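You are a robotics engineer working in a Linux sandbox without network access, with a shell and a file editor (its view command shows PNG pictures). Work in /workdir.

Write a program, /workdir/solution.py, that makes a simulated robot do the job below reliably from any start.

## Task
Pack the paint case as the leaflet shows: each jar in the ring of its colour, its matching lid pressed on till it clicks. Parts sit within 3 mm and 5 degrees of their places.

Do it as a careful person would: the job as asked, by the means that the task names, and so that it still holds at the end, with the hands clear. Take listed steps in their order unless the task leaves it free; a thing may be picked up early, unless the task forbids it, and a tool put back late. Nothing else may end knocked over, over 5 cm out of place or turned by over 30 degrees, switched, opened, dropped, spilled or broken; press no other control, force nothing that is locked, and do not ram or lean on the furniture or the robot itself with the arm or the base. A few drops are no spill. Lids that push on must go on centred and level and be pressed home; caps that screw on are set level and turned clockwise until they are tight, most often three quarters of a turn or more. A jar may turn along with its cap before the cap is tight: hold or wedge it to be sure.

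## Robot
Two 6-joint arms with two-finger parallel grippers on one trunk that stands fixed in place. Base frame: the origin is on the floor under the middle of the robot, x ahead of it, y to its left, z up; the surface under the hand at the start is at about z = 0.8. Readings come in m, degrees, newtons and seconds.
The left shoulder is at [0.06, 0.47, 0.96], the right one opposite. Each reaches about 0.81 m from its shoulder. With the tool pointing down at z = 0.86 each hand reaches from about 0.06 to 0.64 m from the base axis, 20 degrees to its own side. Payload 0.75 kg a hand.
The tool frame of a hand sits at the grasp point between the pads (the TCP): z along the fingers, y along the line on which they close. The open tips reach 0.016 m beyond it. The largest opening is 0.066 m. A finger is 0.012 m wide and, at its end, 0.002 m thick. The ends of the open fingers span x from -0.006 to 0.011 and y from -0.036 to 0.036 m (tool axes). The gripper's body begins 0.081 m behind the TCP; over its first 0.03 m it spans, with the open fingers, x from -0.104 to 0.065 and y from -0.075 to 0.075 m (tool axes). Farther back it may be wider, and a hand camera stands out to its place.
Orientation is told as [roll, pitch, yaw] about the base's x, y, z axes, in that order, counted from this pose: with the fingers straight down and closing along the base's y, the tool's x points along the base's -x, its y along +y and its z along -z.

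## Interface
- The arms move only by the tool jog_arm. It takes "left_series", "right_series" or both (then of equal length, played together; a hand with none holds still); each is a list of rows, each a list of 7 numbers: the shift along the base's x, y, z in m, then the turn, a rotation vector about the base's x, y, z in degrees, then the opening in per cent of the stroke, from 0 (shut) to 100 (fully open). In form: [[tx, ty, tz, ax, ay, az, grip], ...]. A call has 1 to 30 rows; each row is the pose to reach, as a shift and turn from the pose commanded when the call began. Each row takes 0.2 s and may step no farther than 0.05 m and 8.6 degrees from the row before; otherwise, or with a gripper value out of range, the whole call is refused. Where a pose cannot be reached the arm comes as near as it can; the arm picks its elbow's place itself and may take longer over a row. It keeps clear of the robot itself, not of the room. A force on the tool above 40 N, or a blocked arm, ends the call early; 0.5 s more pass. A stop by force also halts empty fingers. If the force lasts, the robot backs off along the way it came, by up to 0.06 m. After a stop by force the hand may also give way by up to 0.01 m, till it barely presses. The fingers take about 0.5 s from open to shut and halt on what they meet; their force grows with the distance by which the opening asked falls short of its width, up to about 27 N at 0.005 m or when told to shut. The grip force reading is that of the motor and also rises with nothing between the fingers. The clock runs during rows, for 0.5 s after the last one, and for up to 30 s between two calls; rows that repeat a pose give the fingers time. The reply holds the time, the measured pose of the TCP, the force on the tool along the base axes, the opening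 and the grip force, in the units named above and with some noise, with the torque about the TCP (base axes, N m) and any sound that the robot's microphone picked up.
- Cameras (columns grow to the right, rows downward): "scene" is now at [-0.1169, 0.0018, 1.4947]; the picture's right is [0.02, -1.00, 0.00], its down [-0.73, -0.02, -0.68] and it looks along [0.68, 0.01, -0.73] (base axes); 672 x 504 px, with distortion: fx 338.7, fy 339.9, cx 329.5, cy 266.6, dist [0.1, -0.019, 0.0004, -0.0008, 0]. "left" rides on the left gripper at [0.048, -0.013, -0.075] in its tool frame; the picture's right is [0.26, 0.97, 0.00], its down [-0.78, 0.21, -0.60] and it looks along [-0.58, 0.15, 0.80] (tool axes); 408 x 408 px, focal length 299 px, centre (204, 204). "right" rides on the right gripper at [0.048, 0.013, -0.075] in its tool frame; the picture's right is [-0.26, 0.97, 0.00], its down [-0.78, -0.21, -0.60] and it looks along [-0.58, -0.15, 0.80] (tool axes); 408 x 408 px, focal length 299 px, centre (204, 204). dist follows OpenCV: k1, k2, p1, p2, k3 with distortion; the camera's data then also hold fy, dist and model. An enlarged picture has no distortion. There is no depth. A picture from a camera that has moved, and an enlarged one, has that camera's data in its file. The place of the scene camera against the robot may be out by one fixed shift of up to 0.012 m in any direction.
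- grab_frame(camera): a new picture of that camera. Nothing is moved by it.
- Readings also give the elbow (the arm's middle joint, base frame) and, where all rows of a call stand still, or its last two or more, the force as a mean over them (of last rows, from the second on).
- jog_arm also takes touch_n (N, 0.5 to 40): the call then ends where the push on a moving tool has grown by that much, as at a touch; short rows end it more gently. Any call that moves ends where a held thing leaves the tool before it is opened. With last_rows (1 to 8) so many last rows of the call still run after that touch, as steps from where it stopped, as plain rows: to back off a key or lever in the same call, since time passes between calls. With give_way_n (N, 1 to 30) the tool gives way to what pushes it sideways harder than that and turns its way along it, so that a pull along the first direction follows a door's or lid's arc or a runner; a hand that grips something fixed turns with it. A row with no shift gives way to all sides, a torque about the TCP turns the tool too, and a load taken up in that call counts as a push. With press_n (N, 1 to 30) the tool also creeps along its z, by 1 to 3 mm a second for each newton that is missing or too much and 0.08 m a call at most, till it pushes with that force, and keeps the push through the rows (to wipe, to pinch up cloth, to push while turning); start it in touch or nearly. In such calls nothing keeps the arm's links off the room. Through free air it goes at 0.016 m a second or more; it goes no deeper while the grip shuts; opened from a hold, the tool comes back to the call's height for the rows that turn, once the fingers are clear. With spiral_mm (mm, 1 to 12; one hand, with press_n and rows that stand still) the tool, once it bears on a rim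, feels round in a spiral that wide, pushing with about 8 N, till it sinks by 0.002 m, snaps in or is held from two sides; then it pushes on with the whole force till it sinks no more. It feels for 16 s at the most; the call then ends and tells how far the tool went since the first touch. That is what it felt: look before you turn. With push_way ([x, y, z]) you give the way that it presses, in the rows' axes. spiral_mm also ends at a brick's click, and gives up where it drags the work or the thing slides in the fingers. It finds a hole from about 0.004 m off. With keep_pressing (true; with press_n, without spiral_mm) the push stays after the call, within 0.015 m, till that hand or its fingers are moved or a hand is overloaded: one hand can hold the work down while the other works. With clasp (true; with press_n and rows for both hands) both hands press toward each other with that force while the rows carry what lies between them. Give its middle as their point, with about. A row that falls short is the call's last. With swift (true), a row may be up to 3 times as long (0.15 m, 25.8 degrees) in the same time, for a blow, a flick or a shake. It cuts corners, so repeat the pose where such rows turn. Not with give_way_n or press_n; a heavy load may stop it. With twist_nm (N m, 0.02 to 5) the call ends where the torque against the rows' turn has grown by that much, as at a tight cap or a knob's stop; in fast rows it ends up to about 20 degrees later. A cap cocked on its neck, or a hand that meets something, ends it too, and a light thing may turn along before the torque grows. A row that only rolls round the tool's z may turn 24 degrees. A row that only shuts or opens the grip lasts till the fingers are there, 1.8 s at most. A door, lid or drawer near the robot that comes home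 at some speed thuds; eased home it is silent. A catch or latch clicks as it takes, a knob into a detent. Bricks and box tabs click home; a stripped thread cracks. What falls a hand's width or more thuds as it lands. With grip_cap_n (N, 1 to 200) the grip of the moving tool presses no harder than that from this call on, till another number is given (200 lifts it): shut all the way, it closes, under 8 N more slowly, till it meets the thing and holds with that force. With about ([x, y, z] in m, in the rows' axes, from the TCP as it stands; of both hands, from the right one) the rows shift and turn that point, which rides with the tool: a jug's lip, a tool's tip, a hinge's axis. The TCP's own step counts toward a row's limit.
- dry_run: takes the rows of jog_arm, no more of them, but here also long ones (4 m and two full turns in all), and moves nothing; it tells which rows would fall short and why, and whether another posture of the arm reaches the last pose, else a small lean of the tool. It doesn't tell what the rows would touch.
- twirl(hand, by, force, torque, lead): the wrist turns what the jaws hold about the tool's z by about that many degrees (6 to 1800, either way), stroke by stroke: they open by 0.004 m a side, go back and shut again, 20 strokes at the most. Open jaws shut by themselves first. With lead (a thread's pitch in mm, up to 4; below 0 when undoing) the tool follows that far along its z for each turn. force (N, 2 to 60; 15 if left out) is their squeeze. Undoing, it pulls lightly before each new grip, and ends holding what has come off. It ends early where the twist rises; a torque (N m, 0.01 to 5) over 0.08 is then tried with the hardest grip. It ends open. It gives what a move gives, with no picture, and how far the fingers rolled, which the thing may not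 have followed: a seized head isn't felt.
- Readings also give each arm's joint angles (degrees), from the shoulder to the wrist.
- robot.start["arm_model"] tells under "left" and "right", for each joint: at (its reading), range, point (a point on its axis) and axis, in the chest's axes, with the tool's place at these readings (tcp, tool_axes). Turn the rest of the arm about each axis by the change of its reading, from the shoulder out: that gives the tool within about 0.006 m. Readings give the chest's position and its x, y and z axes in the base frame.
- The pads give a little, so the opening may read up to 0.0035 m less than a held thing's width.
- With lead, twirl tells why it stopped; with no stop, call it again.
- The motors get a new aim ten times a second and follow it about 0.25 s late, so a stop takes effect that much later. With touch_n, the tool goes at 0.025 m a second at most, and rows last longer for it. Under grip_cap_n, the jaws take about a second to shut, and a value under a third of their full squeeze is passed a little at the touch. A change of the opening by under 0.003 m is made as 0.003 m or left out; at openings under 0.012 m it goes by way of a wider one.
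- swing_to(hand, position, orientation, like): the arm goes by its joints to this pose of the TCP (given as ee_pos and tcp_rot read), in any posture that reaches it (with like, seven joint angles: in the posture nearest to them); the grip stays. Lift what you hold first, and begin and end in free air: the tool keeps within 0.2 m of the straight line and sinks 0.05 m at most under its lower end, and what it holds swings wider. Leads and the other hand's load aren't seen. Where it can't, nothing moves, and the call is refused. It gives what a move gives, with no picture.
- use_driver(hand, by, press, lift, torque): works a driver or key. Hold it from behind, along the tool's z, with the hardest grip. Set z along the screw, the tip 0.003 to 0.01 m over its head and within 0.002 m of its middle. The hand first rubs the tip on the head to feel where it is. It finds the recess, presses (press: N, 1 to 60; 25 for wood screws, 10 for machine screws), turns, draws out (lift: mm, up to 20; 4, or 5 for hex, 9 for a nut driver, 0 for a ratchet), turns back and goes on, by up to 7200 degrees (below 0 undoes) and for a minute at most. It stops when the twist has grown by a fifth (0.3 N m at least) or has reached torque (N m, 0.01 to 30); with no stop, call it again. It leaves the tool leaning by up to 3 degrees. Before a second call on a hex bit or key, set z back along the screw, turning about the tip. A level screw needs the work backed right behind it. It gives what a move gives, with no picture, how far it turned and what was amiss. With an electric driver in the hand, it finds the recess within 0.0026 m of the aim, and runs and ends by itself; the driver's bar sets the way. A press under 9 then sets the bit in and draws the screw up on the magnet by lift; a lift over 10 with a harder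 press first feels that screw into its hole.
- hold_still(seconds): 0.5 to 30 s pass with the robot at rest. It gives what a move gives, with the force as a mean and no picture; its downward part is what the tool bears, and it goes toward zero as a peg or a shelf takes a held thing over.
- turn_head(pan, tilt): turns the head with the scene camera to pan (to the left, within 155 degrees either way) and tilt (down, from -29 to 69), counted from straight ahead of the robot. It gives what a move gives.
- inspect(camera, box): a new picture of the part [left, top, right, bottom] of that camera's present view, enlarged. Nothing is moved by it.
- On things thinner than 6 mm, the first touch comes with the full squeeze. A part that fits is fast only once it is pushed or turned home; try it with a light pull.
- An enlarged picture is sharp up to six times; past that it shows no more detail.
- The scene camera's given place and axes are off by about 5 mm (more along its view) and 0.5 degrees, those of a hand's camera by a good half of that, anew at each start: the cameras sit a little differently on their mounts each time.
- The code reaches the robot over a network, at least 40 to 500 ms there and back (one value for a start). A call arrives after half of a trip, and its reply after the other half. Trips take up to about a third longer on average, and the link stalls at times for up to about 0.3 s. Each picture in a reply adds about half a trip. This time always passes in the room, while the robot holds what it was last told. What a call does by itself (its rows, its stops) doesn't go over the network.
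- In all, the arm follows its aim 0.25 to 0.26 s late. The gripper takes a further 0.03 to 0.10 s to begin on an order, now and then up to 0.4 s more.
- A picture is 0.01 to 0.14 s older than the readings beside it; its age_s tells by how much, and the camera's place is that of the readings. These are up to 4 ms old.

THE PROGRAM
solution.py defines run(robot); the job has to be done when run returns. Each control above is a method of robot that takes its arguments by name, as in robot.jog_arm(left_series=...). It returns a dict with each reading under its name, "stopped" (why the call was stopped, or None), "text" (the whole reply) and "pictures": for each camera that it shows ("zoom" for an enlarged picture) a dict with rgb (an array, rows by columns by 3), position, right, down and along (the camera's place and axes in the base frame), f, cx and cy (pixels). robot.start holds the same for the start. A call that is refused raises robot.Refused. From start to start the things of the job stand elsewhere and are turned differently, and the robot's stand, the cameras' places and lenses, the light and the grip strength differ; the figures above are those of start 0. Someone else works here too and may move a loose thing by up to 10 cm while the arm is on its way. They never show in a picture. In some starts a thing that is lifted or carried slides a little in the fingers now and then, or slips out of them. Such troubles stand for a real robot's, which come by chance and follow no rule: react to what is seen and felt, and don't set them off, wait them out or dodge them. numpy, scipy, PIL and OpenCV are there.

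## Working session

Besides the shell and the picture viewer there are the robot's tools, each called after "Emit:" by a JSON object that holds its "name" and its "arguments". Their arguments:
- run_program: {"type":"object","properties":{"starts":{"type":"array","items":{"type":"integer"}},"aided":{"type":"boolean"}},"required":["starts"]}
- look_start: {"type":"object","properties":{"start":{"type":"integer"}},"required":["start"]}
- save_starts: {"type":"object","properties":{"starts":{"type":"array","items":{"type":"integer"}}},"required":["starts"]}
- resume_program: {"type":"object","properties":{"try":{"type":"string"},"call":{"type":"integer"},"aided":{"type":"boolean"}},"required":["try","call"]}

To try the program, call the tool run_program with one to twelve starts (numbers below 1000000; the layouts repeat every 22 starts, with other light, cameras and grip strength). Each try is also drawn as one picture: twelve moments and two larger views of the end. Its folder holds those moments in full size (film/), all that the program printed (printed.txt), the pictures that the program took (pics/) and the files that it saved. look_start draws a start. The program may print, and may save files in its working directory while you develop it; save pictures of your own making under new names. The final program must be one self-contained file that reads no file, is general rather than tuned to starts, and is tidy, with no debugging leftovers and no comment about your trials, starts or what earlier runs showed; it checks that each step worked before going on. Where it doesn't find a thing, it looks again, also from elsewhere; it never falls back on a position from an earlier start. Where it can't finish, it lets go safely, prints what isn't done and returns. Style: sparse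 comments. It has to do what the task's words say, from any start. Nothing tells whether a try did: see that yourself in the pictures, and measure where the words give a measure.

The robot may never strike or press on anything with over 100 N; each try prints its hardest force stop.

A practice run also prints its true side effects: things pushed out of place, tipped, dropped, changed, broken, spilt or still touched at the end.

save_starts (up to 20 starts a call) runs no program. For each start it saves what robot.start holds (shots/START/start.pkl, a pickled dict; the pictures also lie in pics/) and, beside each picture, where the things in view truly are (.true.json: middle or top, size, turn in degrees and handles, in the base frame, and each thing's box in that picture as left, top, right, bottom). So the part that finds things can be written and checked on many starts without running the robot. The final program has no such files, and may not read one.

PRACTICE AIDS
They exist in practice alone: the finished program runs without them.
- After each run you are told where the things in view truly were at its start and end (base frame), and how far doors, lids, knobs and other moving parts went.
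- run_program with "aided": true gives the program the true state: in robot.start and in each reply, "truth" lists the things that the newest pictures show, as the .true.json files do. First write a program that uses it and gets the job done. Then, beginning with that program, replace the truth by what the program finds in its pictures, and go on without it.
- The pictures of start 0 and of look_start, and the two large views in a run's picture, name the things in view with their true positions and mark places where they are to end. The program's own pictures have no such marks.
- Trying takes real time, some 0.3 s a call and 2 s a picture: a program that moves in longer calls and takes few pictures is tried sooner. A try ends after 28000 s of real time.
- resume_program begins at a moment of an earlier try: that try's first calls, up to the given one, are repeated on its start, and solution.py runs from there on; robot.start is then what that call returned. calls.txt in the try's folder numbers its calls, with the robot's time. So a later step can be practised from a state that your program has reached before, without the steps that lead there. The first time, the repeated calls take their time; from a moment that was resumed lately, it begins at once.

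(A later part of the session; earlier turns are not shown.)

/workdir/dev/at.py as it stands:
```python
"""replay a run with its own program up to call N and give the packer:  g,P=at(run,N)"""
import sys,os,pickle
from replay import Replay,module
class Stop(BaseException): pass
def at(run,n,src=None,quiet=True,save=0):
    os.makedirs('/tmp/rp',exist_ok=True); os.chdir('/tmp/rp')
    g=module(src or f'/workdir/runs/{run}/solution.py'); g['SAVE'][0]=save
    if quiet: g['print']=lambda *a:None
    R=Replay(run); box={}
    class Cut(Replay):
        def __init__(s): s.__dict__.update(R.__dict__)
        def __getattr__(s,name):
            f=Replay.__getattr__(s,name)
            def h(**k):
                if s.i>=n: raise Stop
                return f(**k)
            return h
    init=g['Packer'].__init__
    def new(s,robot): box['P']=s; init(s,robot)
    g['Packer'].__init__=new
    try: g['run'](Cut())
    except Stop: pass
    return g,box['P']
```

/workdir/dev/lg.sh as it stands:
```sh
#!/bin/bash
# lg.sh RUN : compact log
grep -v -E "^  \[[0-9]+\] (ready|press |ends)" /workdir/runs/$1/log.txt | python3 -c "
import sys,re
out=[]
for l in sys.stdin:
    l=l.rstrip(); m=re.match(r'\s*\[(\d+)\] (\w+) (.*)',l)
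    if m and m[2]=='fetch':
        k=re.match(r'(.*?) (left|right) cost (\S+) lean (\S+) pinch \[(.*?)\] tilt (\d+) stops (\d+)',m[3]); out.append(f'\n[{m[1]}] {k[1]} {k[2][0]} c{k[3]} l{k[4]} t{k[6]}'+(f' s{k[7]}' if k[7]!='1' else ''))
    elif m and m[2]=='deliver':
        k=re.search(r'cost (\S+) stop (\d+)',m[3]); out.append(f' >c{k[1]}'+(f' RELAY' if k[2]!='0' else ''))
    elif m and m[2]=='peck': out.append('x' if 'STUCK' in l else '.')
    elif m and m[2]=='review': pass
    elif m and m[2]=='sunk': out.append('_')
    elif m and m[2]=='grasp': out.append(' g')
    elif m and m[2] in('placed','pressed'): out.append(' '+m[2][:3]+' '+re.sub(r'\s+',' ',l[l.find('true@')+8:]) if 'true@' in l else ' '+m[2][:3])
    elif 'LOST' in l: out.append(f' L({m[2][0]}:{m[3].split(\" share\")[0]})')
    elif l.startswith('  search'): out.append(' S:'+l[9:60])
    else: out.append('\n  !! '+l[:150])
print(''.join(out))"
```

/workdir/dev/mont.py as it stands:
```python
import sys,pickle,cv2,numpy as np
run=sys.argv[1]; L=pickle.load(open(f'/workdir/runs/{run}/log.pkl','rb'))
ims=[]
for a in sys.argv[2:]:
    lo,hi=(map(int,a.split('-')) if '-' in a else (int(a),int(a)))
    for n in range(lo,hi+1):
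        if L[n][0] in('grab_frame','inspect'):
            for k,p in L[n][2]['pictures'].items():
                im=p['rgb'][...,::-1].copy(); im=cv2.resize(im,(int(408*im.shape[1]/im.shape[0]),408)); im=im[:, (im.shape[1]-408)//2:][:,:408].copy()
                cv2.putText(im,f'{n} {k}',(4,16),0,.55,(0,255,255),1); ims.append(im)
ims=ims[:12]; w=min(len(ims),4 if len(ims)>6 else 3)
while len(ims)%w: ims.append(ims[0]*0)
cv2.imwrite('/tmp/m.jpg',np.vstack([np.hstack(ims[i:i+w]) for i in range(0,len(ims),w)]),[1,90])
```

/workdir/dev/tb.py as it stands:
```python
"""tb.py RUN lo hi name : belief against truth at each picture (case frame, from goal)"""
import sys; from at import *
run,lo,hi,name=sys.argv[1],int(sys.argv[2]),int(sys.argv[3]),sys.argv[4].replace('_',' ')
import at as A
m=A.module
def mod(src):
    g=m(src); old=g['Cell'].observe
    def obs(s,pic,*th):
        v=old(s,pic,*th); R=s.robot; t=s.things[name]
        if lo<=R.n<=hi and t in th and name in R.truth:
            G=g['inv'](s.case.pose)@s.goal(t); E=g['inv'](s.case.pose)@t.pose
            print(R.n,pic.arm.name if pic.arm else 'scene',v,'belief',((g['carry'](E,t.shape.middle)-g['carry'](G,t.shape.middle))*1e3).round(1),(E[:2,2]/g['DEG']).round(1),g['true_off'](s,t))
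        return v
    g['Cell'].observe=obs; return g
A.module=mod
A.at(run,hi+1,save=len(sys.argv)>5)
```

Emit:
{"name": "run_program", "arguments": {"starts": [13,19,15,16,12,17], "aided": true}}

```text
start 13: the program ran to its end; ended at 1210 s after 651 calls; force stops 0; side effects: none; picture: runs/023_start13/film.png
truly, at the start (base frame, m): beech paint case middle [0.456, -0.047, 0.817], turned -88.0 degrees; white pigment jar middle [0.466, 0.356, 0.831], turned -112.0 degrees; yellow pigment jar middle [0.618, 0.301, 0.818], turned -86.0 degrees; red pigment jar middle [0.537, 0.437, 0.831], turned 33.0 degrees; green pigment jar middle [0.606, 0.198, 0.818], turned -92.0 degrees; blue pigment jar middle [0.462, 0.434, 0.831], turned -2.0 degrees; black pigment jar middle [0.531, 0.351, 0.831], turned -79.0 degrees; pale divider middle [0.5, -0.325, 0.828], turned -90.0 degrees; dark divider middle [0.55, -0.325, 0.828], turned -90.0 degrees; teal stone muller middle [0.533, -0.5, 0.841], turned -141.0 degrees; brown binder bottle middle [0.398, -0.348, 0.851], turned -134.0 degrees; white mixing cup middle [0.351, -0.464, 0.832], turned -126.0 degrees; pink brush soap middle [0.351, -0.279, 0.834], turned 103.0 degrees; white jar lid middle [0.391, 0.449, 0.813], turned 133.0 degrees; yellow jar lid middle [0.39, 0.28, 0.814], turned -173.0 degrees; red jar lid middle [0.47, 0.19, 0.814], turned -90.0 degrees
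truly, at the end (base frame, m): beech paint case middle [0.456, -0.047, 0.817], turned -88.0 degrees; white pigment jar middle [0.484, 0.074, 0.832], turned -141.0 degrees; yellow pigment jar middle [0.485, 0.017, 0.832], turned -10.0 degrees; red pigment jar middle [0.488, -0.041, 0.832], turned -55.0 degrees; green pigment jar middle [0.419, 0.071, 0.832], turned -130.0 degrees; blue pigment jar middle [0.421, 0.014, 0.832], turned -31.0 degrees; black pigment jar middle [0.424, -0.044, 0.832], turned -87.0 degrees; pale divider middle [0.46, -0.141, 0.829], turned -88.0 degrees; dark divider middle [0.459, -0.141, 0.829], turned -178.0 degrees; teal stone muller middle [0.493, -0.108, 0.845], turned -25.0 degrees; brown binder bottle middle [0.496, -0.169, 0.852], turned -102.0 degrees; white mixing cup middle [0.424, -0.112, 0.837], turned -4.0 degrees; pink brush soap middle [0.426, -0.173, 0.838], turned -178.0 degrees; white jar lid middle [0.484, 0.074, 0.852], turned 4.0 degrees; yellow jar lid middle [0.485, 0.017, 0.852], turned -83.0 degrees; red jar lid middle [0.488, -0.041, 0.852], turned -67.0 degrees
The case is packed.
END calls 651 t=1164 clock=1210

start 19: the program ran to its end; ended at 1361 s after 685 calls; force stops 0; side effects: none; picture: runs/023_start19/film.png
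truly, at the start (base frame, m): beech paint case middle [0.533, -0.095, 0.817], turned -89.0 degrees; white pigment jar middle [0.47, 0.284, 0.831], turned -90.0 degrees; yellow pigment jar middle [0.54, 0.212, 0.831], turned -90.0 degrees; red pigment jar middle [0.557, 0.379, 0.831], turned -116.0 degrees; green pigment jar middle [0.546, 0.108, 0.831], turned 119.0 degrees; blue pigment jar middle [0.47, 0.356, 0.831], turned -90.0 degrees; black pigment jar middle [0.611, 0.322, 0.818], turned 94.0 degrees; pale divider middle [0.506, -0.376, 0.828], turned -84.0 degrees; dark divider middle [0.556, -0.37, 0.828], turned -84.0 degrees; teal stone muller middle [0.511, -0.488, 0.844], turned -118.0 degrees; brown binder bottle middle [0.408, -0.317, 0.851], turned -26.0 degrees; white mixing cup middle [0.423, -0.528, 0.836], turned -102.0 degrees; pink brush soap middle [0.415, -0.407, 0.837], turned 21.0 degrees; white jar lid middle [0.397, 0.378, 0.814], turned -85.0 degrees; yellow jar lid middle [0.363, 0.201, 0.813], turned -73.0 degrees; red jar lid middle [0.47, 0.14, 0.814], turned -90.0 degrees
truly, at the end (base frame, m): beech paint case middle [0.533, -0.096, 0.817], turned -89.0 degrees; white pigment jar middle [0.563, 0.025, 0.832], turned -58.0 degrees; yellow pigment jar middle [0.564, -0.033, 0.832], turned -150.0 degrees; red pigment jar middle [0.564, -0.091, 0.832], turned -155.0 degrees; green pigment jar middle [0.499, 0.024, 0.832], turned 102.0 degrees; blue pigment jar middle [0.5, -0.034, 0.832], turned -88.0 degrees; black pigment jar middle [0.501, -0.092, 0.832], turned 93.0 degrees; pale divider middle [0.534, -0.189, 0.829], turned -89.0 degrees; dark divider middle [0.534, -0.189, 0.829], turned -179.0 degrees; teal stone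 muller middle [0.569, -0.157, 0.845], turned -77.0 degrees; brown binder bottle middle [0.569, -0.22, 0.852], turned -5.0 degrees; white mixing cup middle [0.499, -0.158, 0.837], turned -51.0 degrees; pink brush soap middle [0.5, -0.221, 0.838], turned 90.0 degrees; white jar lid middle [0.563, 0.025, 0.852], turned 7.0 degrees; yellow jar lid middle [0.564, -0.033, 0.852], turned 59.0 degrees; red jar lid middle [0.564, -0.091, 0.852], turned -120.0 degrees
The case is packed.
END calls 685 t=1279 clock=1360

start 15: the program ran to its end; ended at 920 s after 586 calls; force stops 0; side effects: none; picture: runs/023_start15/film.png
truly, at the start (base frame, m): beech paint case middle [0.53, 0.06, 0.817], turned -90.0 degrees; white pigment jar middle [0.52, 0.434, 0.831], turned -90.0 degrees; yellow pigment jar middle [0.59, 0.362, 0.831], turned -90.0 degrees; red pigment jar middle [0.611, 0.52, 0.831], turned 60.0 degrees; green pigment jar middle [0.59, 0.29, 0.831], turned -90.0 degrees; blue pigment jar middle [0.503, 0.527, 0.831], turned 89.0 degrees; black pigment jar middle [0.572, 0.421, 0.831], turned -79.0 degrees; pale divider middle [0.555, -0.224, 0.828], turned -89.0 degrees; dark divider middle [0.605, -0.223, 0.828], turned -89.0 degrees; teal stone muller middle [0.536, -0.402, 0.84], turned -6.0 degrees; brown binder bottle middle [0.44, -0.14, 0.851], turned 10.0 degrees; white mixing cup middle [0.458, -0.373, 0.836], turned 89.0 degrees; pink brush soap middle [0.452, -0.253, 0.837], turned 118.0 degrees; white jar lid middle [0.45, 0.506, 0.814], turned -90.0 degrees; yellow jar lid middle [0.422, 0.36, 0.814], turned 57.0 degrees; red jar lid middle [0.521, 0.26, 0.814], turned 1.0 degrees
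truly, at the end (base frame, m): beech paint case middle [0.53, 0.06, 0.817], turned -90.0 degrees; white pigment jar middle [0.561, 0.181, 0.832], turned -121.0 degrees; yellow pigment jar middle [0.562, 0.123, 0.832], turned -98.0 degrees; red pigment jar middle [0.561, 0.065, 0.832], turned 10.0 degrees; green pigment jar middle [0.498, 0.18, 0.832], turned -119.0 degrees; blue pigment jar middle [0.497, 0.122, 0.832], turned 37.0 degrees; black pigment jar middle [0.498, 0.065, 0.832], turned -118.0 degrees; pale divider middle [0.529, -0.033, 0.829], turned -90.0 degrees; dark divider middle [0.529, -0.033, 0.829], turned 180.0 degrees; teal stone muller middle [0.563, -0.003, 0.845], turned 125.0 degrees; brown binder bottle middle [0.564, -0.065, 0.852], turned 40.0 degrees; white mixing cup middle [0.494, -0.003, 0.837], turned 89.0 degrees; pink brush soap middle [0.494, -0.064, 0.838], turned 180.0 degrees; white jar lid middle [0.561, 0.181, 0.852], turned -71.0 degrees; yellow jar lid middle [0.562, 0.123, 0.852], turned 137.0 degrees; red jar lid middle [0.561, 0.065, 0.852], turned 9.0 degrees
The case is packed.
END calls 586 t=940 clock=920

start 16: the program ran to its end; ended at 1043 s after 717 calls; force stops 0; side effects: none; picture: runs/023_start16/film.png
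truly, at the start (base frame, m): beech paint case middle [0.342, -0.076, 0.817], turned -91.0 degrees; white pigment jar middle [0.387, 0.311, 0.831], turned 149.0 degrees; yellow pigment jar middle [0.46, 0.231, 0.831], turned -79.0 degrees; red pigment jar middle [0.504, 0.385, 0.827], turned -49.0 degrees; green pigment jar middle [0.43, 0.149, 0.831], turned -94.0 degrees; blue pigment jar middle [0.39, 0.388, 0.831], turned 52.0 degrees; black pigment jar middle [0.44, 0.293, 0.831], turned -94.0 degrees; pale divider middle [0.4, -0.375, 0.828], turned -90.0 degrees; dark divider middle [0.45, -0.375, 0.828], turned -90.0 degrees; teal stone muller middle [0.462, -0.493, 0.844], turned 55.0 degrees; brown binder bottle middle [0.383, -0.52, 0.851], turned -82.0 degrees; white mixing cup middle [0.249, -0.337, 0.832], turned -70.0 degrees; pink brush soap middle [0.268, -0.456, 0.837], turned -24.0 degrees; white jar lid middle [0.268, 0.373, 0.813], turned -10.0 degrees; yellow jar lid middle [0.277, 0.245, 0.814], turned -105.0 degrees; red jar lid middle [0.36, 0.154, 0.814], turned -94.0 degrees
truly, at the end (base frame, m): beech paint case middle [0.342, -0.076, 0.817], turned -91.0 degrees; white pigment jar middle [0.377, 0.043, 0.832], turned 126.0 degrees; yellow pigment jar middle [0.375, -0.015, 0.832], turned -112.0 degrees; red pigment jar middle [0.374, -0.073, 0.832], turned -155.0 degrees; green pigment jar middle [0.312, 0.045, 0.832], turned -116.0 degrees; blue pigment jar middle [0.311, -0.013, 0.832], turned 40.0 degrees; black pigment jar middle [0.31, -0.071, 0.832], turned -116.0 degrees; pale divider middle [0.34, -0.169, 0.829], turned -91.0 degrees; dark divider middle [0.34, -0.169, 0.829], turned 179.0 degrees; teal stone muller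 middle [0.376, -0.141, 0.845], turned 113.0 degrees; brown binder bottle middle [0.374, -0.201, 0.852], turned -34.0 degrees; white mixing cup middle [0.306, -0.138, 0.837], turned -39.0 degrees; pink brush soap middle [0.303, -0.201, 0.838], turned 89.0 degrees; white jar lid middle [0.377, 0.043, 0.852], turned -155.0 degrees; yellow jar lid middle [0.375, -0.015, 0.852], turned -36.0 degrees; red jar lid middle [0.374, -0.073, 0.852], turned -16.0 degrees
the red jar does not go in
the black lid is not where it was
The case is packed.
END calls 717 t=1089 clock=1043

start 12: the program ran to its end; ended at 1533 s after 1058 calls; force stops 0; side effects: none; picture: runs/023_start12/film.png
truly, at the start (base frame, m): beech paint case middle [0.396, -0.039, 0.817], turned -78.0 degrees; white pigment jar middle [0.375, 0.34, 0.831], turned -91.0 degrees; yellow pigment jar middle [0.444, 0.266, 0.831], turned -91.0 degrees; red pigment jar middle [0.454, 0.441, 0.831], turned 172.0 degrees; green pigment jar middle [0.46, 0.178, 0.831], turned 133.0 degrees; blue pigment jar middle [0.362, 0.431, 0.831], turned 67.0 degrees; black pigment jar middle [0.445, 0.338, 0.831], turned -91.0 degrees; pale divider middle [0.414, -0.326, 0.828], turned -88.0 degrees; dark divider middle [0.464, -0.324, 0.828], turned -88.0 degrees; teal stone muller middle [0.393, -0.48, 0.844], turned -33.0 degrees; brown binder bottle middle [0.333, -0.278, 0.851], turned -88.0 degrees; white mixing cup middle [0.316, -0.481, 0.836], turned 114.0 degrees; pink brush soap middle [0.312, -0.388, 0.837], turned 177.0 degrees; white jar lid middle [0.307, 0.413, 0.814], turned -91.0 degrees; yellow jar lid middle [0.265, 0.286, 0.812], turned -13.0 degrees; red jar lid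 middle [0.353, 0.213, 0.814], turned 16.0 degrees
truly, at the end (base frame, m): beech paint case middle [0.396, -0.039, 0.817], turned -78.0 degrees; white pigment jar middle [0.401, 0.085, 0.832], turned -119.0 degrees; yellow pigment jar middle [0.414, 0.029, 0.832], turned -119.0 degrees; red pigment jar middle [0.426, -0.028, 0.832], turned 156.0 degrees; green pigment jar middle [0.339, 0.072, 0.832], turned 171.0 degrees; blue pigment jar middle [0.351, 0.015, 0.832], turned 27.0 degrees; black pigment jar middle [0.364, -0.042, 0.832], turned -92.0 degrees; pale divider middle [0.415, -0.13, 0.829], turned -78.0 degrees; dark divider middle [0.415, -0.131, 0.829], turned -168.0 degrees; teal stone muller middle [0.442, -0.093, 0.845], turned -1.0 degrees; brown binder bottle middle [0.455, -0.153, 0.852], turned -76.0 degrees; white mixing cup middle [0.374, -0.107, 0.837], turned 176.0 degrees; pink brush soap middle [0.386, -0.168, 0.838], turned -78.0 degrees; white jar lid middle [0.401, 0.085, 0.852], turned -129.0 degrees; yellow jar lid middle [0.414, 0.029, 0.852], turned 107.0 degrees; red jar lid middle [0.426, -0.028, 0.852], turned 78.0 degrees
the left arm was stopped: stopped in row 10 (left hand): the held thing left the tool; the commanded pose is n
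the left arm was stopped: stopped in row 5 (left hand): the held thing left the tool; the commanded pose is no
the blue lid has to be taken in another way
the black lid is not where it was
the black lid is not where it was
the black lid is not where it was
the black lid is not where it was
the black lid is not where it was
the black lid is not where it was
the black lid is out of reach
the black lid is not where it was
the black lid is not where it was
the black lid is not where it was
the black lid is not where it was
the black lid is not where it was
the black lid is not where it was
the black lid is not where it was
the black lid is not where it was
the black lid is not where it was
the black lid is not where it was
the black lid is not where it was
The case is packed.
END calls 1058 t=1499 clock=1533

start 17: the program ran to its end; ended at 1091 s after 703 calls; force stops 0; side effects: none; picture: runs/023_start17/film.png
truly, at the start (base frame, m): beech paint case middle [0.407, 0.055, 0.817], turned -89.0 degrees; white pigment jar middle [0.369, 0.458, 0.831], turned 115.0 degrees; yellow pigment jar middle [0.441, 0.368, 0.831], turned -93.0 degrees; red pigment jar middle [0.456, 0.531, 0.831], turned -179.0 degrees; green pigment jar middle [0.504, 0.272, 0.818], turned -95.0 degrees; blue pigment jar middle [0.387, 0.531, 0.831], turned -165.0 degrees; black pigment jar middle [0.429, 0.435, 0.831], turned 58.0 degrees; pale divider middle [0.408, -0.227, 0.828], turned -97.0 degrees; dark divider middle [0.457, -0.233, 0.828], turned -97.0 degrees; teal stone muller middle [0.436, -0.391, 0.844], turned 6.0 degrees; brown binder bottle middle [0.369, -0.154, 0.851], turned 113.0 degrees; white mixing cup middle [0.331, -0.361, 0.836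], turned -36.0 degrees; pink brush soap middle [0.343, -0.26, 0.837], turned 115.0 degrees; white jar lid middle [0.289, 0.519, 0.814], turned -35.0 degrees; yellow jar lid middle [0.262, 0.37, 0.813], turned 131.0 degrees; red jar lid middle [0.381, 0.27, 0.814], turned -15.0 degrees
truly, at the end (base frame, m): beech paint case middle [0.407, 0.055, 0.817], turned -89.0 degrees; white pigment jar middle [0.436, 0.176, 0.832], turned 66.0 degrees; yellow pigment jar middle [0.437, 0.119, 0.832], turned -123.0 degrees; red pigment jar middle [0.438, 0.061, 0.832], turned 112.0 degrees; green pigment jar middle [0.373, 0.174, 0.832], turned 163.0 degrees; blue pigment jar middle [0.374, 0.117, 0.832], turned 136.0 degrees; black pigment jar middle [0.374, 0.059, 0.832], turned 18.0 degrees; pale divider middle [0.409, -0.038, 0.829], turned -89.0 degrees; dark divider middle [0.408, -0.038, 0.829], turned -179.0 degrees; teal stone muller middle [0.441, -0.007, 0.845], turned 78.0 degrees; brown binder bottle middle [0.444, -0.07, 0.852], turned 116.0 degrees; white mixing cup middle [0.372, -0.009, 0.837], turned 7.0 degrees; pink brush soap middle [0.374, -0.071, 0.838], turned -179.0 degrees; white jar lid middle [0.436, 0.176, 0.852], turned -91.0 degrees; yellow jar lid middle [0.437, 0.119, 0.852], turned 168.0 degrees; red jar lid middle [0.438, 0.061, 0.852], turned -54.0 degrees
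the right arm was stopped: stopped in row 5 (right hand): the held thing left the tool; the commanded pose is 
the soap is not where it was
the right arm was stopped: stopped in row 5 (right hand): the held thing left the tool; the commanded pose is 
The case is packed.
END calls 703 t=1111 clock=1091
```

```bash
cd /workdir; for r in 023_start13 023_start19 023_start15 023_start16 023_start12 023_start17; do echo "== $r"; dev/lg.sh $r | grep -v -E "g >c[0-9.]+[._]+ pla( +\[[^]]*\] tilt 0)?( pre( +\[[^]]*\] tilt 0)?)?$" | cut -c1-190; done
```

```text
== 023_start13
 S:r muller [(0.76, 20, (541, -492)), (0.76, 19, (541, S:r soap [(0.89, 14, (365, -280)), (0.89, 14, (365, - S:r cup [(0.7, 18, (366, -463)), (0.7, 18, (366, -463 S:l yellow jar [(0.86, 85, 
[96] muller r c0.4 l16 t19 g >c0.2x._ pla  [ 0.27 -0.15 -0. ] tilt 0
[320] yellow jar l c8.5 l112 t85 s181 g >c6.2 RELAY_
[378] green jar l c8.5 l112 t85 s172 g L(l:green jar) >c6.3 RELAY_
[425] yellow lid l c1.3 l24 t5 g >c0.3x. pla  [-0.26 0.26 1.7 ] tilt 0 pre  [-0.29 -0.76 -0.3 ] tilt 0
[494] white lid l c0.8 l16 t21 g >c0.1 L(s:white lid) L(s:white jar) L(s:white lid). pla  [-0.08 -0.4 -0.3 ] tilt 0
[559] black lid l c1.4 l24 t23 g >c1.0. L(l:black lid) pla pre
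  !! The case is packed.
  !! END calls 651 t=1164 clock=1210
== 023_start19
 S:s mill [(0.49, 0, (466, -649)), (0.49, 0, (465, -64 S:l black jar [(0.49, 87, (588, 316)), (0.49, 86, (58 S:l yellow lid [(0.67, 23, (362, 197)), (0.67, 23, (3 S:l blue lid [(0.8, 15, (36
[56] dark divider r c0.1 l0 t1 g >c0.0x..._ pla [ 0.72 -0.38 -0. ] tilt 0
[118] bottle r c0.2 l8 t1 g >c0.1xx._ pla  [ 1.64 -0.19 -0.1 ] tilt 0
[219] red jar l c4.5 l8 t0 s23 g >c4.5 RELAY_
[267] yellow jar l c2.8 l40 t0 g >c1.5x._ pla  [-0.45 0.09 -0. ] tilt 0
[296] white jar l c1.6 l32 t0 g >c0.9 L(s:white jar) L(s:white jar)x._ pla  [-0.46 0.11 -0. ] tilt 0
[348] blue jar l c1.6 l32 t0 g >c0.7xx._ pla  [-0.57 0.09 -0. ] tilt 0
[391] black jar l c9.4 l112 t86 s217 g >c6.8 RELAY_
[441] white lid l c2.3 l32 t4 g >c0.8x. pla  [-0.16 0.06 1.7 ] tilt 0 pre  [-0.15 1.07 -0.3 ] tilt 0
[486] yellow lid l c3.4 l40 t23 g >c1.7xx. pla  [ 0.61 0.64 -0.3 ] tilt 0
[532] red lid l c4.6 l0 t1 s31 g >c4.4 RELAY_
[555] red lid r c1.4 l24 t0 g >c0.3. pla  [ 0.1 -0.28 -0.3 ] tilt 0 S:l green lid [(0.65, 5, (446, 201)), (0.65, 4, (446,
  !! The case is packed.
  !! END calls 685 t=1279 clock=1360
== 023_start15
 S:r muller [(0.77, 16, (548, -388)), (0.77, 16, (548, S:l blue lid [(0.66, 18, (418, 285)), (0.65, 19, (418
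[86] muller r c1.8 l40 t16 g >c1.0x._____ pla  [ 1.01 -2. 0. ] tilt 0
[133] bottle r c1.3 l32 t1 g >c0.5xxxx.__ pla  [ 1.01 -1. -0.1 ] tilt 0
[317] white jar l c0.3 l16 t1 g L(l:white jar) >c0.1._ pla  [ 0. -0. -0.] tilt 0
  !! The case is packed.
  !! END calls 586 t=940 clock=920
== 023_start16
 S:r cup [(0.63, 16, (244, -349)), (0.63, 15, (244, -3 S:l red jar [(0.92, 49, (491, 374)), (0.91, 49, (491, S:l white lid [(0.72, 34, (270, 361)), (0.71, 34, (27
[57] dark divider r c0.1 l0 t0 g >c0.0.....x...._ pla  [-0.27 -0.2 -0. ] tilt 0
[366] red jar l c5.6 l48 t50 s136 g >c2.6xxxxxxxxxxxxxxxx
  !! the red jar does not go in >c5.2 RELAY_
[588] white lid l c0.9 l24 t24 g >c0.3 L(s:white jar). pla  [ 0.88 -0.53 1.7 ] tilt 0 pre  [ 0.86 0.47 -0.3 ] tilt 0
[653] black lid l c0.8 l16 t4 L(l:black lid)
  !! the black lid is not where it was S:s black lid [(0.69, 3, (299, 292)), (0.68, 0, (301, S:l black lid [(0.73, 3, (302, 290)), (0.73, 3, (302,
  !! The case is packed.
  !! END calls 717 t=1089 clock=1043
== 023_start12
 S:l yellow lid [(0.57, 17, (260, 288)), (0.49, 37, (2
[52] dark divider r c0.1 l0 t1 g >c0.0....xxxxxx.x.x.x.x.xx..._ pla  [-0.13 0.56 0. ] tilt 0
[347] red jar l c0.7 l16 t0 g >c0.5xx._ pla  [-0.31 0.61 -0. ] tilt 0
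[430] black jar l c0.3 l16 t0 g
  !! the left arm was stopped: stopped in row 10 (left hand): the held thing left the tool; the commanded pose is now the measured one L(s:green jar) S:s green jar [(0.67, 0, (438, 238)), (0
[475] white jar l c0.0 l0 t1 g >c0.0._ pla  [-1.23 -1.12 0. ] tilt 0 S:l green jar [(0.61, 1, (438, 237)), (0.61, 1, (437,
[501] green jar l c0.0 l0 t0 g >c0.0
  !! the left arm was stopped: stopped in row 5 (left hand): the held thing left the tool; the commanded pose is now the measured one S:s green jar [(0.7, 89, (425, 221)), (0.29, 86, (432 S:
[588] yellow lid l c0.7 l8 t21 g L(l:yellow lid) >c0.0. pla  [-1.19 0.12 -0.3 ] tilt 0
[615] blue lid l c0.2 l0 t5
  !! the blue lid has to be taken in another way S:l blue lid [(0.76, 5, (280, 180)), (0.75, 6, (281, 
[670] black lid l c0.8 l8 t1 L(l:black lid)
  !! the black lid is not where it was S:s black lid [(0.71, 0, (314, 343)), (0.7, 1, (312,  S:l black lid [(0.72, 2, (317, 342)), (0.72, 1, (317,
[684] black lid l c0.9 l8 t1 L(l:black lid)
  !! the black lid is not where it was S:s black lid [(0.7, 1, (312, 342)), (0.7, 0, (314, 3 S:l black lid [(0.76, 6, (317, 346)), (0.76, 5, (316,
[698] black lid l c0.7 l16 t6 L(l:black lid)
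  !! the black lid is not where it was S:s black lid [(0.7, 1, (312, 342)), (0.7, 0, (313, 3 S:l black lid [(0.71, 2, (316, 345)), (0.71, 2, (315,
[713] black lid l c0.9 l8 t1 L(l:black lid)
  !! the black lid is not where it was S:s black lid [(0.71, 1, (312, 342)), (0.7, 0, (314,  S:l black lid [(0.76, 5, (315, 346)), (0.75, 6, (317,
[727] black lid l c0.7 l16 t6 L(l:black lid)
  !! the black lid is not where it was S:s black lid [(0.69, 1, (312, 342)), (0.69, 0, (313, S:l black lid [(0.69, 4, (317, 345)), (0.69, 4, (316,
[742] black lid l c0.9 l8 t1 L(l:black lid)
  !! the black lid is not where it was S:s black lid [(0.71, 1, (312, 342)), (0.7, 0, (313,  S:l black lid [(0.78, 6, (313, 348)), (0.77, 6, (314,
[765] black lid l c1001.0 l16 t7 s25
  !! the black lid is out of reach S:s black lid [(0.63, 1, (312, 342)), (0.62, 0, (313,
[773] green lid l c0.2 l0 t5 g >c0.0. pla pre L(r:cup) S:l black lid [(0.35, 49, (196, 319)), (0.34, 49, (21 S:l black lid [(0.15, 57, (194, 348)), (0.14, 1, (196 S:l black lid [(0.27, 61, (
[836] black lid l c1.6 l24 t64 L(l:black lid)
  !! the black lid is not where it was S:s black lid [(0.63, 1, (312, 342)), (0.62, 0, (313, S:l black lid [(0.63, 2, (315, 344)), (0.63, 1, (316,
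[850] black lid l c0.9 l8 t1 L(l:black lid)
  !! the black lid is not where it was S:s black lid [(0.62, 1, (312, 342)), (0.61, 0, (313, S:l black lid [(0.66, 6, (317, 347)), (0.65, 1, (316,
[864] black lid l c0.7 l16 t6 L(l:black lid)
  !! the black lid is not where it was S:s black lid [(0.63, 1, (312, 342)), (0.62, 0, (313, S:l black lid [(0.64, 1, (315, 345)), (0.64, 1, (315,
[879] black lid l c0.9 l8 t1 L(l:black lid)
  !! the black lid is not where it was S:s black lid [(0.64, 1, (312, 342)), (0.63, 0, (313, S:l black lid [(0.68, 5, (316, 347)), (0.67, 6, (317,
[893] black lid l c0.7 l16 t7 L(l:black lid)
  !! the black lid is not where it was S:s black lid [(0.62, 1, (311, 342)), (0.62, 0, (313, S:l black lid [(0.61, 5, (317, 345)), (0.61, 4, (316,
[908] black lid l c0.9 l8 t1 L(l:black lid)
  !! the black lid is not where it was S:s black lid [(0.63, 1, (312, 342)), (0.63, 0, (313, S:l black lid [(0.7, 5, (314, 348)), (0.7, 5, (314, 3
[922] black lid l c0.7 l16 t6 L(l:black lid)
  !! the black lid is not where it was S:s black lid [(0.63, 1, (312, 342)), (0.63, 0, (313, L(l:dark divider) L(r:cup) S:l black lid [(0.62, 1, (318, 343)), (0.62, 1, (318,
[951] black lid l c0.9 l8 t1 L(l:black lid)
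  !! the black lid is not where it was S:s black lid [(0.63, 1, (312, 342)), (0.62, 0, (313, S:l black lid [(0.6, 1, (312, 343)), (0.6, 1, (312, 3
[965] black lid l c0.9 l8 t1 L(l:black lid)
  !! the black lid is not where it was S:s black lid [(0.63, 0, (313, 343)), (0.62, 1, (312, S:l black lid [(0.62, 0, (318, 343)), (0.62, 0, (317,
[979] black lid l c0.9 l8 t0 L(l:black lid)
  !! the black lid is not where it was S:s black lid [(0.63, 1, (312, 342)), (0.62, 0, (313, S:l black lid [(0.66, 1, (313, 343)), (0.66, 1, (313,
[993] black lid l c0.9 l8 t1 L(l:black lid)
  !! the black lid is not where it was S:s black lid [(0.63, 1, (312, 342)), (0.62, 0, (313, S:l black lid [(0.64, 5, (316, 345)), (0.64, 1, (315,
[1007] black lid l c0.9 l8 t1 g >c0.4x. pla pre L(r:cup)
  !! The case is packed.
  !! END calls 1058 t=1499 clock=1533
== 023_start17
 S:l green jar [(0.63, 88, (491, 275)), (0.62, 89, (49 S:l yellow lid [(0.74, 22, (270, 370)), (0.74, 22, (2 S:l blue lid [(0.7, 31, (270, 290)), (0.68, 29, (269,
[28] pale divider r c0.1 l0 t0 g >c0.1
  !! the right arm was stopped: stopped in row 5 (right hand): the held thing left the tool; the commanded pose is now the measured one S:s pale divider [(0.68, 5, (410, -275)), (0.39, 2, ( 
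[113] muller r c0.5 l16 t0 g >c0.2x.__ pla  [ 2.61 -1.12 -0. ] tilt 0
[211] soap r c0.0 l0 t1 L(r:soap)
  !! the soap is not where it was S:s soap [(0.54, 1, (352, -221)), (0.38, 93, (408, -1 S:r soap [(0.93, 1, (352, -219)), (0.93, 1, (352, -21
[224] soap r c0.0 l0 t2 g >c0.0
  !! the right arm was stopped: stopped in row 5 (right hand): the held thing left the tool; the commanded pose is now the measured one S:s soap [(0.59, 1, (370, -232)), (0.37, 17, (439, -1 
[281] muller r c0.5 l16 t0 g >c0.2xx.__ pla  [ 0.59 -2.09 -0. ] tilt 0
[453] green jar l c8.3 l112 t89 s226 g L(l:green jar) >c6.1 RELAY_
  !! The case is packed.
  !! END calls 703 t=1111 clock=1091
```

```bash
cd /workdir; grep -E "LOST" runs/023_start12/log.txt | grep "black lid" | head -5 | cut -c1-230; grep -h "LOST" runs/023_start16/log.txt runs/022_start2/log.txt | grep "black lid"| cut -c1-230; python3 dev/mont.py 023_start12 670-672 683-686 697-700 1007-1011
```

```text
   [672] left black lid share 0.59 paint 0.11 d [-0.77  0.03  1.78] [ 0.09 -0.48  0.01] mah 1.6 LOST [ 41.08 204.23 206.97   0.14   0.15   0.37   0.15   0.43   0.51]
   [686] left black lid share 0.54 paint 0.08 d [-1.2  -3.28  4.51] [-0.32  0.13  0.02] mah 2.9 LOST [ 39.3  204.42 206.9    0.14   0.14   0.44   0.14   0.45   0.54]
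   [701] left black lid share 0.28 paint 0.24 d [-3.13 -5.72  1.4 ] [-0.63 -0.11 -0.33] mah 3.0 LOST [ 40.68 103.6  206.79   0.14   0.15   0.39   0.2    0.39   0.47]
   [715] left black lid share 0.57 paint 0.10 d [-1.98 -4.69  5.3 ] [-0.68  0.08  0.03] mah 3.7 LOST [ 38.65 204.46 207.08   0.14   0.15   0.45   0.13   0.43   0.51]
   [730] left black lid share 0.29 paint 0.19 d [-7.07  1.02  0.33] [ 0.57  0.61 -0.36] mah 3.3 LOST [ 39.48  55.95 207.16   0.14   0.15   0.44   0.19   0.4    0.49]
   [655] left black lid share 0.57 paint 0.09 d [ 0.53  0.91 -0.07] [-2.74 -0.79 -0.14] mah 2.4 LOST [ 42.18 192.92 199.06   0.13   0.14   0.4    0.23   0.48   0.54]
   [475] left black lid share 0.27 paint 0.36 d [-10.02   7.58   6.98] [-4.79 -2.07  0.  ] mah 3.6 LOST [34.15 36.78 39.82  0.37  0.47  0.58  0.22  0.3   0.43]
```

View /tmp/m.jpg

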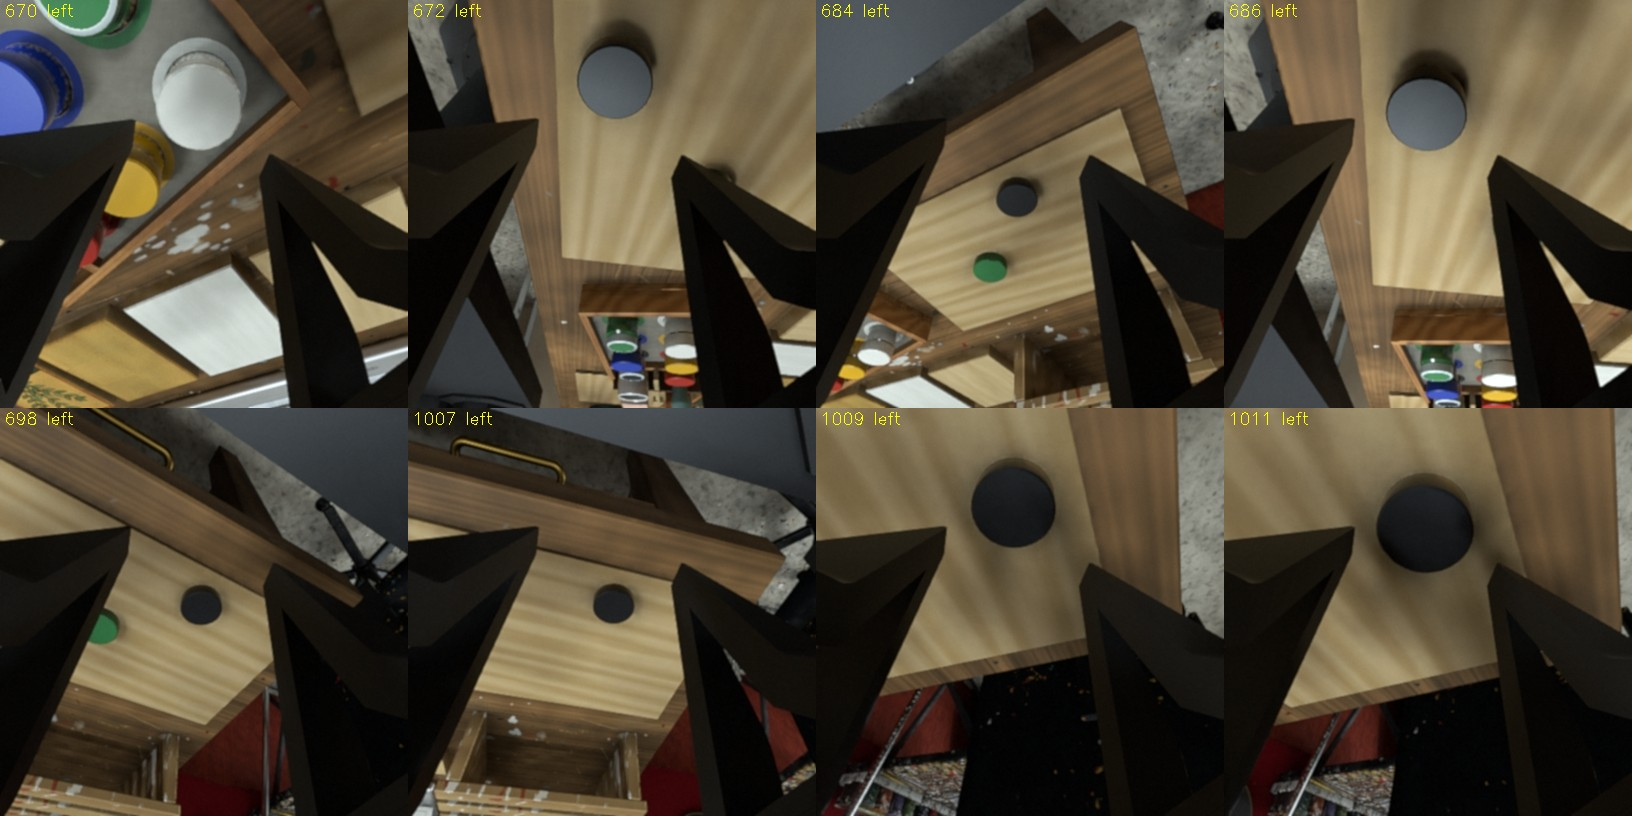

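```bash
cd /workdir; grep "LOST" runs/022_*/log.txt runs/023_*/log.txt | grep -v "start12.*black lid" | sed -E 's/runs\///; s/\/log.txt: +/ /; s/ d \[.*mah/ mah/; s/ +/ /g' | cut -c1-170
```

```text
022_start11 [309] left green jar share 0.45 paint 0.23 mah 1.3 LOST [44.86 56.88 75.66 0.37 0.4 0.46 0.29 0.41 0.57]
022_start2 [210] left green jar share 0.46 paint 0.16 mah 0.9 LOST [47.58 58.76 70.81 0.37 0.42 0.59 0.17 0.29 0.45]
022_start2 [212] left green jar share 0.28 paint 0.01 mah 0.9 LOST [52.06 61.42 69.87 0.37 0.41 0.54 0.17 0.3 0.42]
022_start2 [475] left black lid share 0.27 paint 0.36 mah 3.6 LOST [34.15 36.78 39.82 0.37 0.47 0.58 0.22 0.3 0.43]
022_start3 [47] right pale divider share 0.62 paint 0.27 mah 0.6 LOST [36. 37.37 41.92 0.42 0.51 0.56 0.14 0.32 0.37]
022_start3 [51] right pale divider share 0.65 paint 0.20 mah 0.6 LOST [36.11 37.15 40.23 0.44 0.53 0.57 0.13 0.27 0.32]
022_start3 [184] right case share 0.52 paint 0.00 mah 1.4 LOST 
022_start3 [187] right case share 0.56 paint 0.00 mah 1.8 LOST 
022_start3 [198] right case share 0.56 paint 0.00 mah 0.8 LOST 
022_start3 [203] right pale divider share 0.34 paint 0.23 mah 0.5 LOST [37.03 42.27 49.39 0.27 0.37 0.44 0.14 0.18 0.53]
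022_start3 [373] left yellow jar share 0.17 paint 0.31 mah 1.9 LOST [33.51 38.45 40.49 0.36 0.45 0.69 0.25 0.37 0.47]
022_start3 [719] right pale divider share 0.36 paint 0.28 mah 0.7 LOST [36.23 42.05 49. 0.26 0.36 0.41 0.15 0.2 0.55]
022_start4 [278] scene white jar share 0.46 paint 0.06 mah 1.7 LOST [29.2 35.22 41.23 0.11 0.2 0.26 0.22 0.25 0.28]
022_start4 [779] scene white jar share 0.49 paint 0.20 mah 1.0 LOST [34.25 56.81 96.76 0.03 0.14 0.23 0.15 0.2 0.33]
023_start12 [449] scene green jar share 0.02 paint 0.00 mah 0.1 LOST [31.26 32.95 38.18 0.31 0.42 0.47 0.45 0.51 0.72]
023_start12 [599] left yellow lid share 0.61 paint 0.22 mah 1.7 LOST [35.46 37.95 40.5 0.71 0.9 0.93 0.16 0.22 0.53]
023_start12 [818] right cup share 0.59 paint 0.26 mah 0.6 LOST [24.01 27.91 29.77 0.26 0.5 0.6 0.35 0.39 0.49]
023_start12 [945] left dark divider share 0.67 paint 0.21 mah 0.5 LOST [31.7 40.12 45. 0.3 0.37 0.45 0.08 0.09 0.17]
023_start12 [948] right cup share 0.54 paint 0.26 mah 0.2 LOST [22.67 26.8 29.86 0.27 0.51 0.6 0.32 0.36 0.45]
023_start12 [1057] right cup share 0.58 paint 0.26 mah 0.3 LOST [23.93 28.09 30.17 0.26 0.53 0.6 0.32 0.41 0.49]
023_start13 [219] left blue jar share 0.58 paint 0.24 mah 2.8 LOST [ 27.13 32.25 246.35 0.17 0.32 0.48 0.25 0.31 0.35]
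023_start13 [388] left green jar share 0.52 paint 0.17 mah 1.6 LOST [ 61.51 92.22 126.76 0.37 0.44 0.56 0.16 0.25 0.37]
023_start13 [507] scene white lid share 0.36 paint 0.11 mah 0.3 LOST [36.08 41.88 46.86 0.13 0.18 0.26 0.16 0.21 0.23]
023_start13 [510] scene white jar share 0.39 paint 0.13 mah 0.6 LOST [41.24 54.39 69.73 0.06 0.1 0.19 0.15 0.19 0.29]
023_start13 [510] scene white lid share 0.36 paint 0.11 mah 1.3 LOST [35.56 41.17 45.28 0.16 0.21 0.26 0.17 0.21 0.24]
023_start13 [585] left black lid share 0.61 paint 0.13 mah 1.0 LOST [210.13 213.9 215.29 0.09 0.12 0.13 0.29 0.42 0.49]
023_start15 [273] left green jar share 0.47 paint 0.15 mah 2.0 LOST [44.53 56.51 71.45 0.35 0.44 0.58 0.19 0.29 0.45]
023_start15 [327] left white jar share 0.48 paint 0.27 mah 1.4 LOST [36.6 39.38 59.72 0.08 0.23 0.34 0.16 0.37 0.53]
023_start16 [602] scene white jar share 0.31 paint 0.03 mah 0.6 LOST [37.12 42.46 46.52 0.09 0.13 0.16 0.18 0.2 0.26]
023_start16 [655] left black lid share 0.57 paint 0.09 mah 2.4 LOST [ 42.18 192.92 199.06 0.13 0.14 0.4 0.23 0.48 0.54]
023_start17 [57] right soap share 0.05 paint 0.18 mah 0.8 LOST [36.56 37.45 38.22 0.3 0.34 0.37 0.34 0.38 0.52]
023_start17 [59] right soap share 0.01 paint 0.02 mah 0.3 LOST [36.97 38.03 38.59 0.29 0.32 0.36 0.35 0.45 0.52]
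023_start17 [213] right soap share 0.20 paint 0.00 mah 2.6 LOST [35.98 38.17 40.66 0.29 0.33 0.38 0.32 0.59 0.69]
023_start17 [463] left green jar share 0.63 paint 0.24 mah 1.0 LOST [ 68.15 106.73 131.3 0.37 0.43 0.56 0.14 0.28 0.41]
023_start19 [309] scene white jar share 0.48 paint 0.00 mah 0.9 LOST [32.36 36.49 51.1 0.14 0.2 0.24 0.14 0.16 0.19]
023_start19 [312] scene white jar share 0.59 paint 0.02 mah 1.2 LOST [31.58 42.33 50.12 0.09 0.15 0.17 0.17 0.19 0.24]
```

```bash
cd /workdir/dev; python3 tb.py 023_start16 372 450 red_jar 1 | head -12; grep -E "(peck|grasp|deliver) red jar" ../runs/023_start16/log.txt | cut -c1-90 | head -22
```

```text
376 left [True] belief [-470.6  124.4   32.6] [ 0.6 44.5] true@376 [-469.81  124.75   34.  ] tilt 51
379 left [True, True] belief [-3.3  2.2 27.4] [ 2.2 -0.6] true@379 [-2.61  2.89 28.  ] tilt 3
380 scene [True, None] belief [-3.3  2.2 27.4] [ 2.2 -0.6] true@380 [-2.61  2.89 27.  ] tilt 3
382 left [True, True] belief [-0.5  4.3 17.1] [0.4 1.1] true@382 [-0.58  0.93 18.  ] tilt 1
383 scene [True, None] belief [-0.5  4.3 17.1] [0.4 1.1] true@383 [-0.58  0.93 18.  ] tilt 1
392 left [True, True] belief [ 0.7 -0.6 19.5] [-0.1  0.3] true@392 [ 0.53 -5.06 21.  ] tilt 1
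393 scene [True, None] belief [ 0.7 -0.6 19.5] [-0.1  0.3] true@393 [ 0.53 -5.06 21.  ] tilt 1
402 left [True, True] belief [-2.  -1.5 18.3] [0.4 0.4] true@402 [-2.45 -6.11 20.  ] tilt 1
403 scene [True, None] belief [-2.  -1.5 18.3] [0.4 0.4] true@403 [-2.45 -6.11 20.  ] tilt 1
412 left [True, True] belief [-2.1  0.8 19.7] [0.  0.1] true@412 [-2.49 -4.11 21.  ] tilt 1
413 scene [True, None] belief [-2.1  0.8 19.7] [0.  0.1] true@413 [-2.49 -4.11 21.  ] tilt 1
422 left [True, True] belief [-5.1  1.9 16.7] [0.8 0.4] true@422 [-5.5  -3.16 18.  ] tilt 1
  [373] grasp red jar [-0.68  0.76  0.42 -0.26 -0.27  0.16] lean 23 z 0.8115
  [376] deliver red jar cost 2.6 stop 0 w 34.8 
  [385] peck red jar 16 STUCK [ 0.32  0.9  14.92  0.22  0.01  0.  ]
  [389] peck red jar 16 STUCK [ 1.05  0.89 14.92  0.2   0.01  0.  ]
  [395] peck red jar 16 STUCK [-0.25 -0.17 15.07  0.5   0.1   0.  ]
  [399] peck red jar 16 STUCK [ 1.96 -0.43 15.3   0.5  -0.28  0.  ]
  [405] peck red jar 16 STUCK [ 0.51 -1.34 15.17  0.42 -0.22  0.  ]
  [409] peck red jar 16 STUCK [-1.6  -0.74 15.    0.09 -0.23  0.  ]
  [415] peck red jar 16 STUCK [-0.91  0.51 14.71  0.18 -0.36  0.  ]
  [419] peck red jar 16 STUCK [ 0.64 -0.44 14.78  0.4  -0.21  0.  ]
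  [425] peck red jar 16 STUCK [-0.89  2.85 14.76  0.47  0.05  0.  ]
  [429] peck red jar 16 STUCK [ 0.06 -2.08 14.78  0.11 -0.14  0.  ]
  [435] peck red jar 16 STUCK [-3.52  2.02 15.24  0.41 -0.04  0.  ]
  [439] peck red jar 16 STUCK [-1.14  0.93 15.08  0.21  0.06  0.  ]
  [445] peck red jar 16 STUCK [ 0.66  2.34 14.82  0.07 -0.01  0.  ]
  [449] peck red jar 16 STUCK [-1.66 -3.77 15.24  0.15 -0.03  0.  ]
  [455] peck red jar 16 STUCK [ 3.2   1.25 14.97  0.3  -0.2   0.  ]
  [459] peck red jar 16 STUCK [-2.95 -0.04 14.83  0.07 -0.22  0.  ]
  [461] deliver red jar cost 5.2 stop 37 w 34.8 [ 0.   -0.    1.    0.44  0.25  0.8 ]
  [480] grasp red jar [ 0.13  0.02 -1.46 -0.13 -0.03  0.25] lean 24 z 0.8090
  [483] deliver red jar cost 0.3 stop 0 w 34.8 
  [491] peck red jar 16 ok [-1.07 -0.75 12.59  0.15 -0.11  0.  ]
```

```bash
cd /workdir/dev; python3 - <<'EOF'
import cv2,numpy as np
cv2.imwrite('/tmp/m.jpg',np.hstack([cv2.imread(f'/tmp/rp/ov_0{n}.jpg') for n in (379,382)]))
EOF
```

```text
(no output)
```

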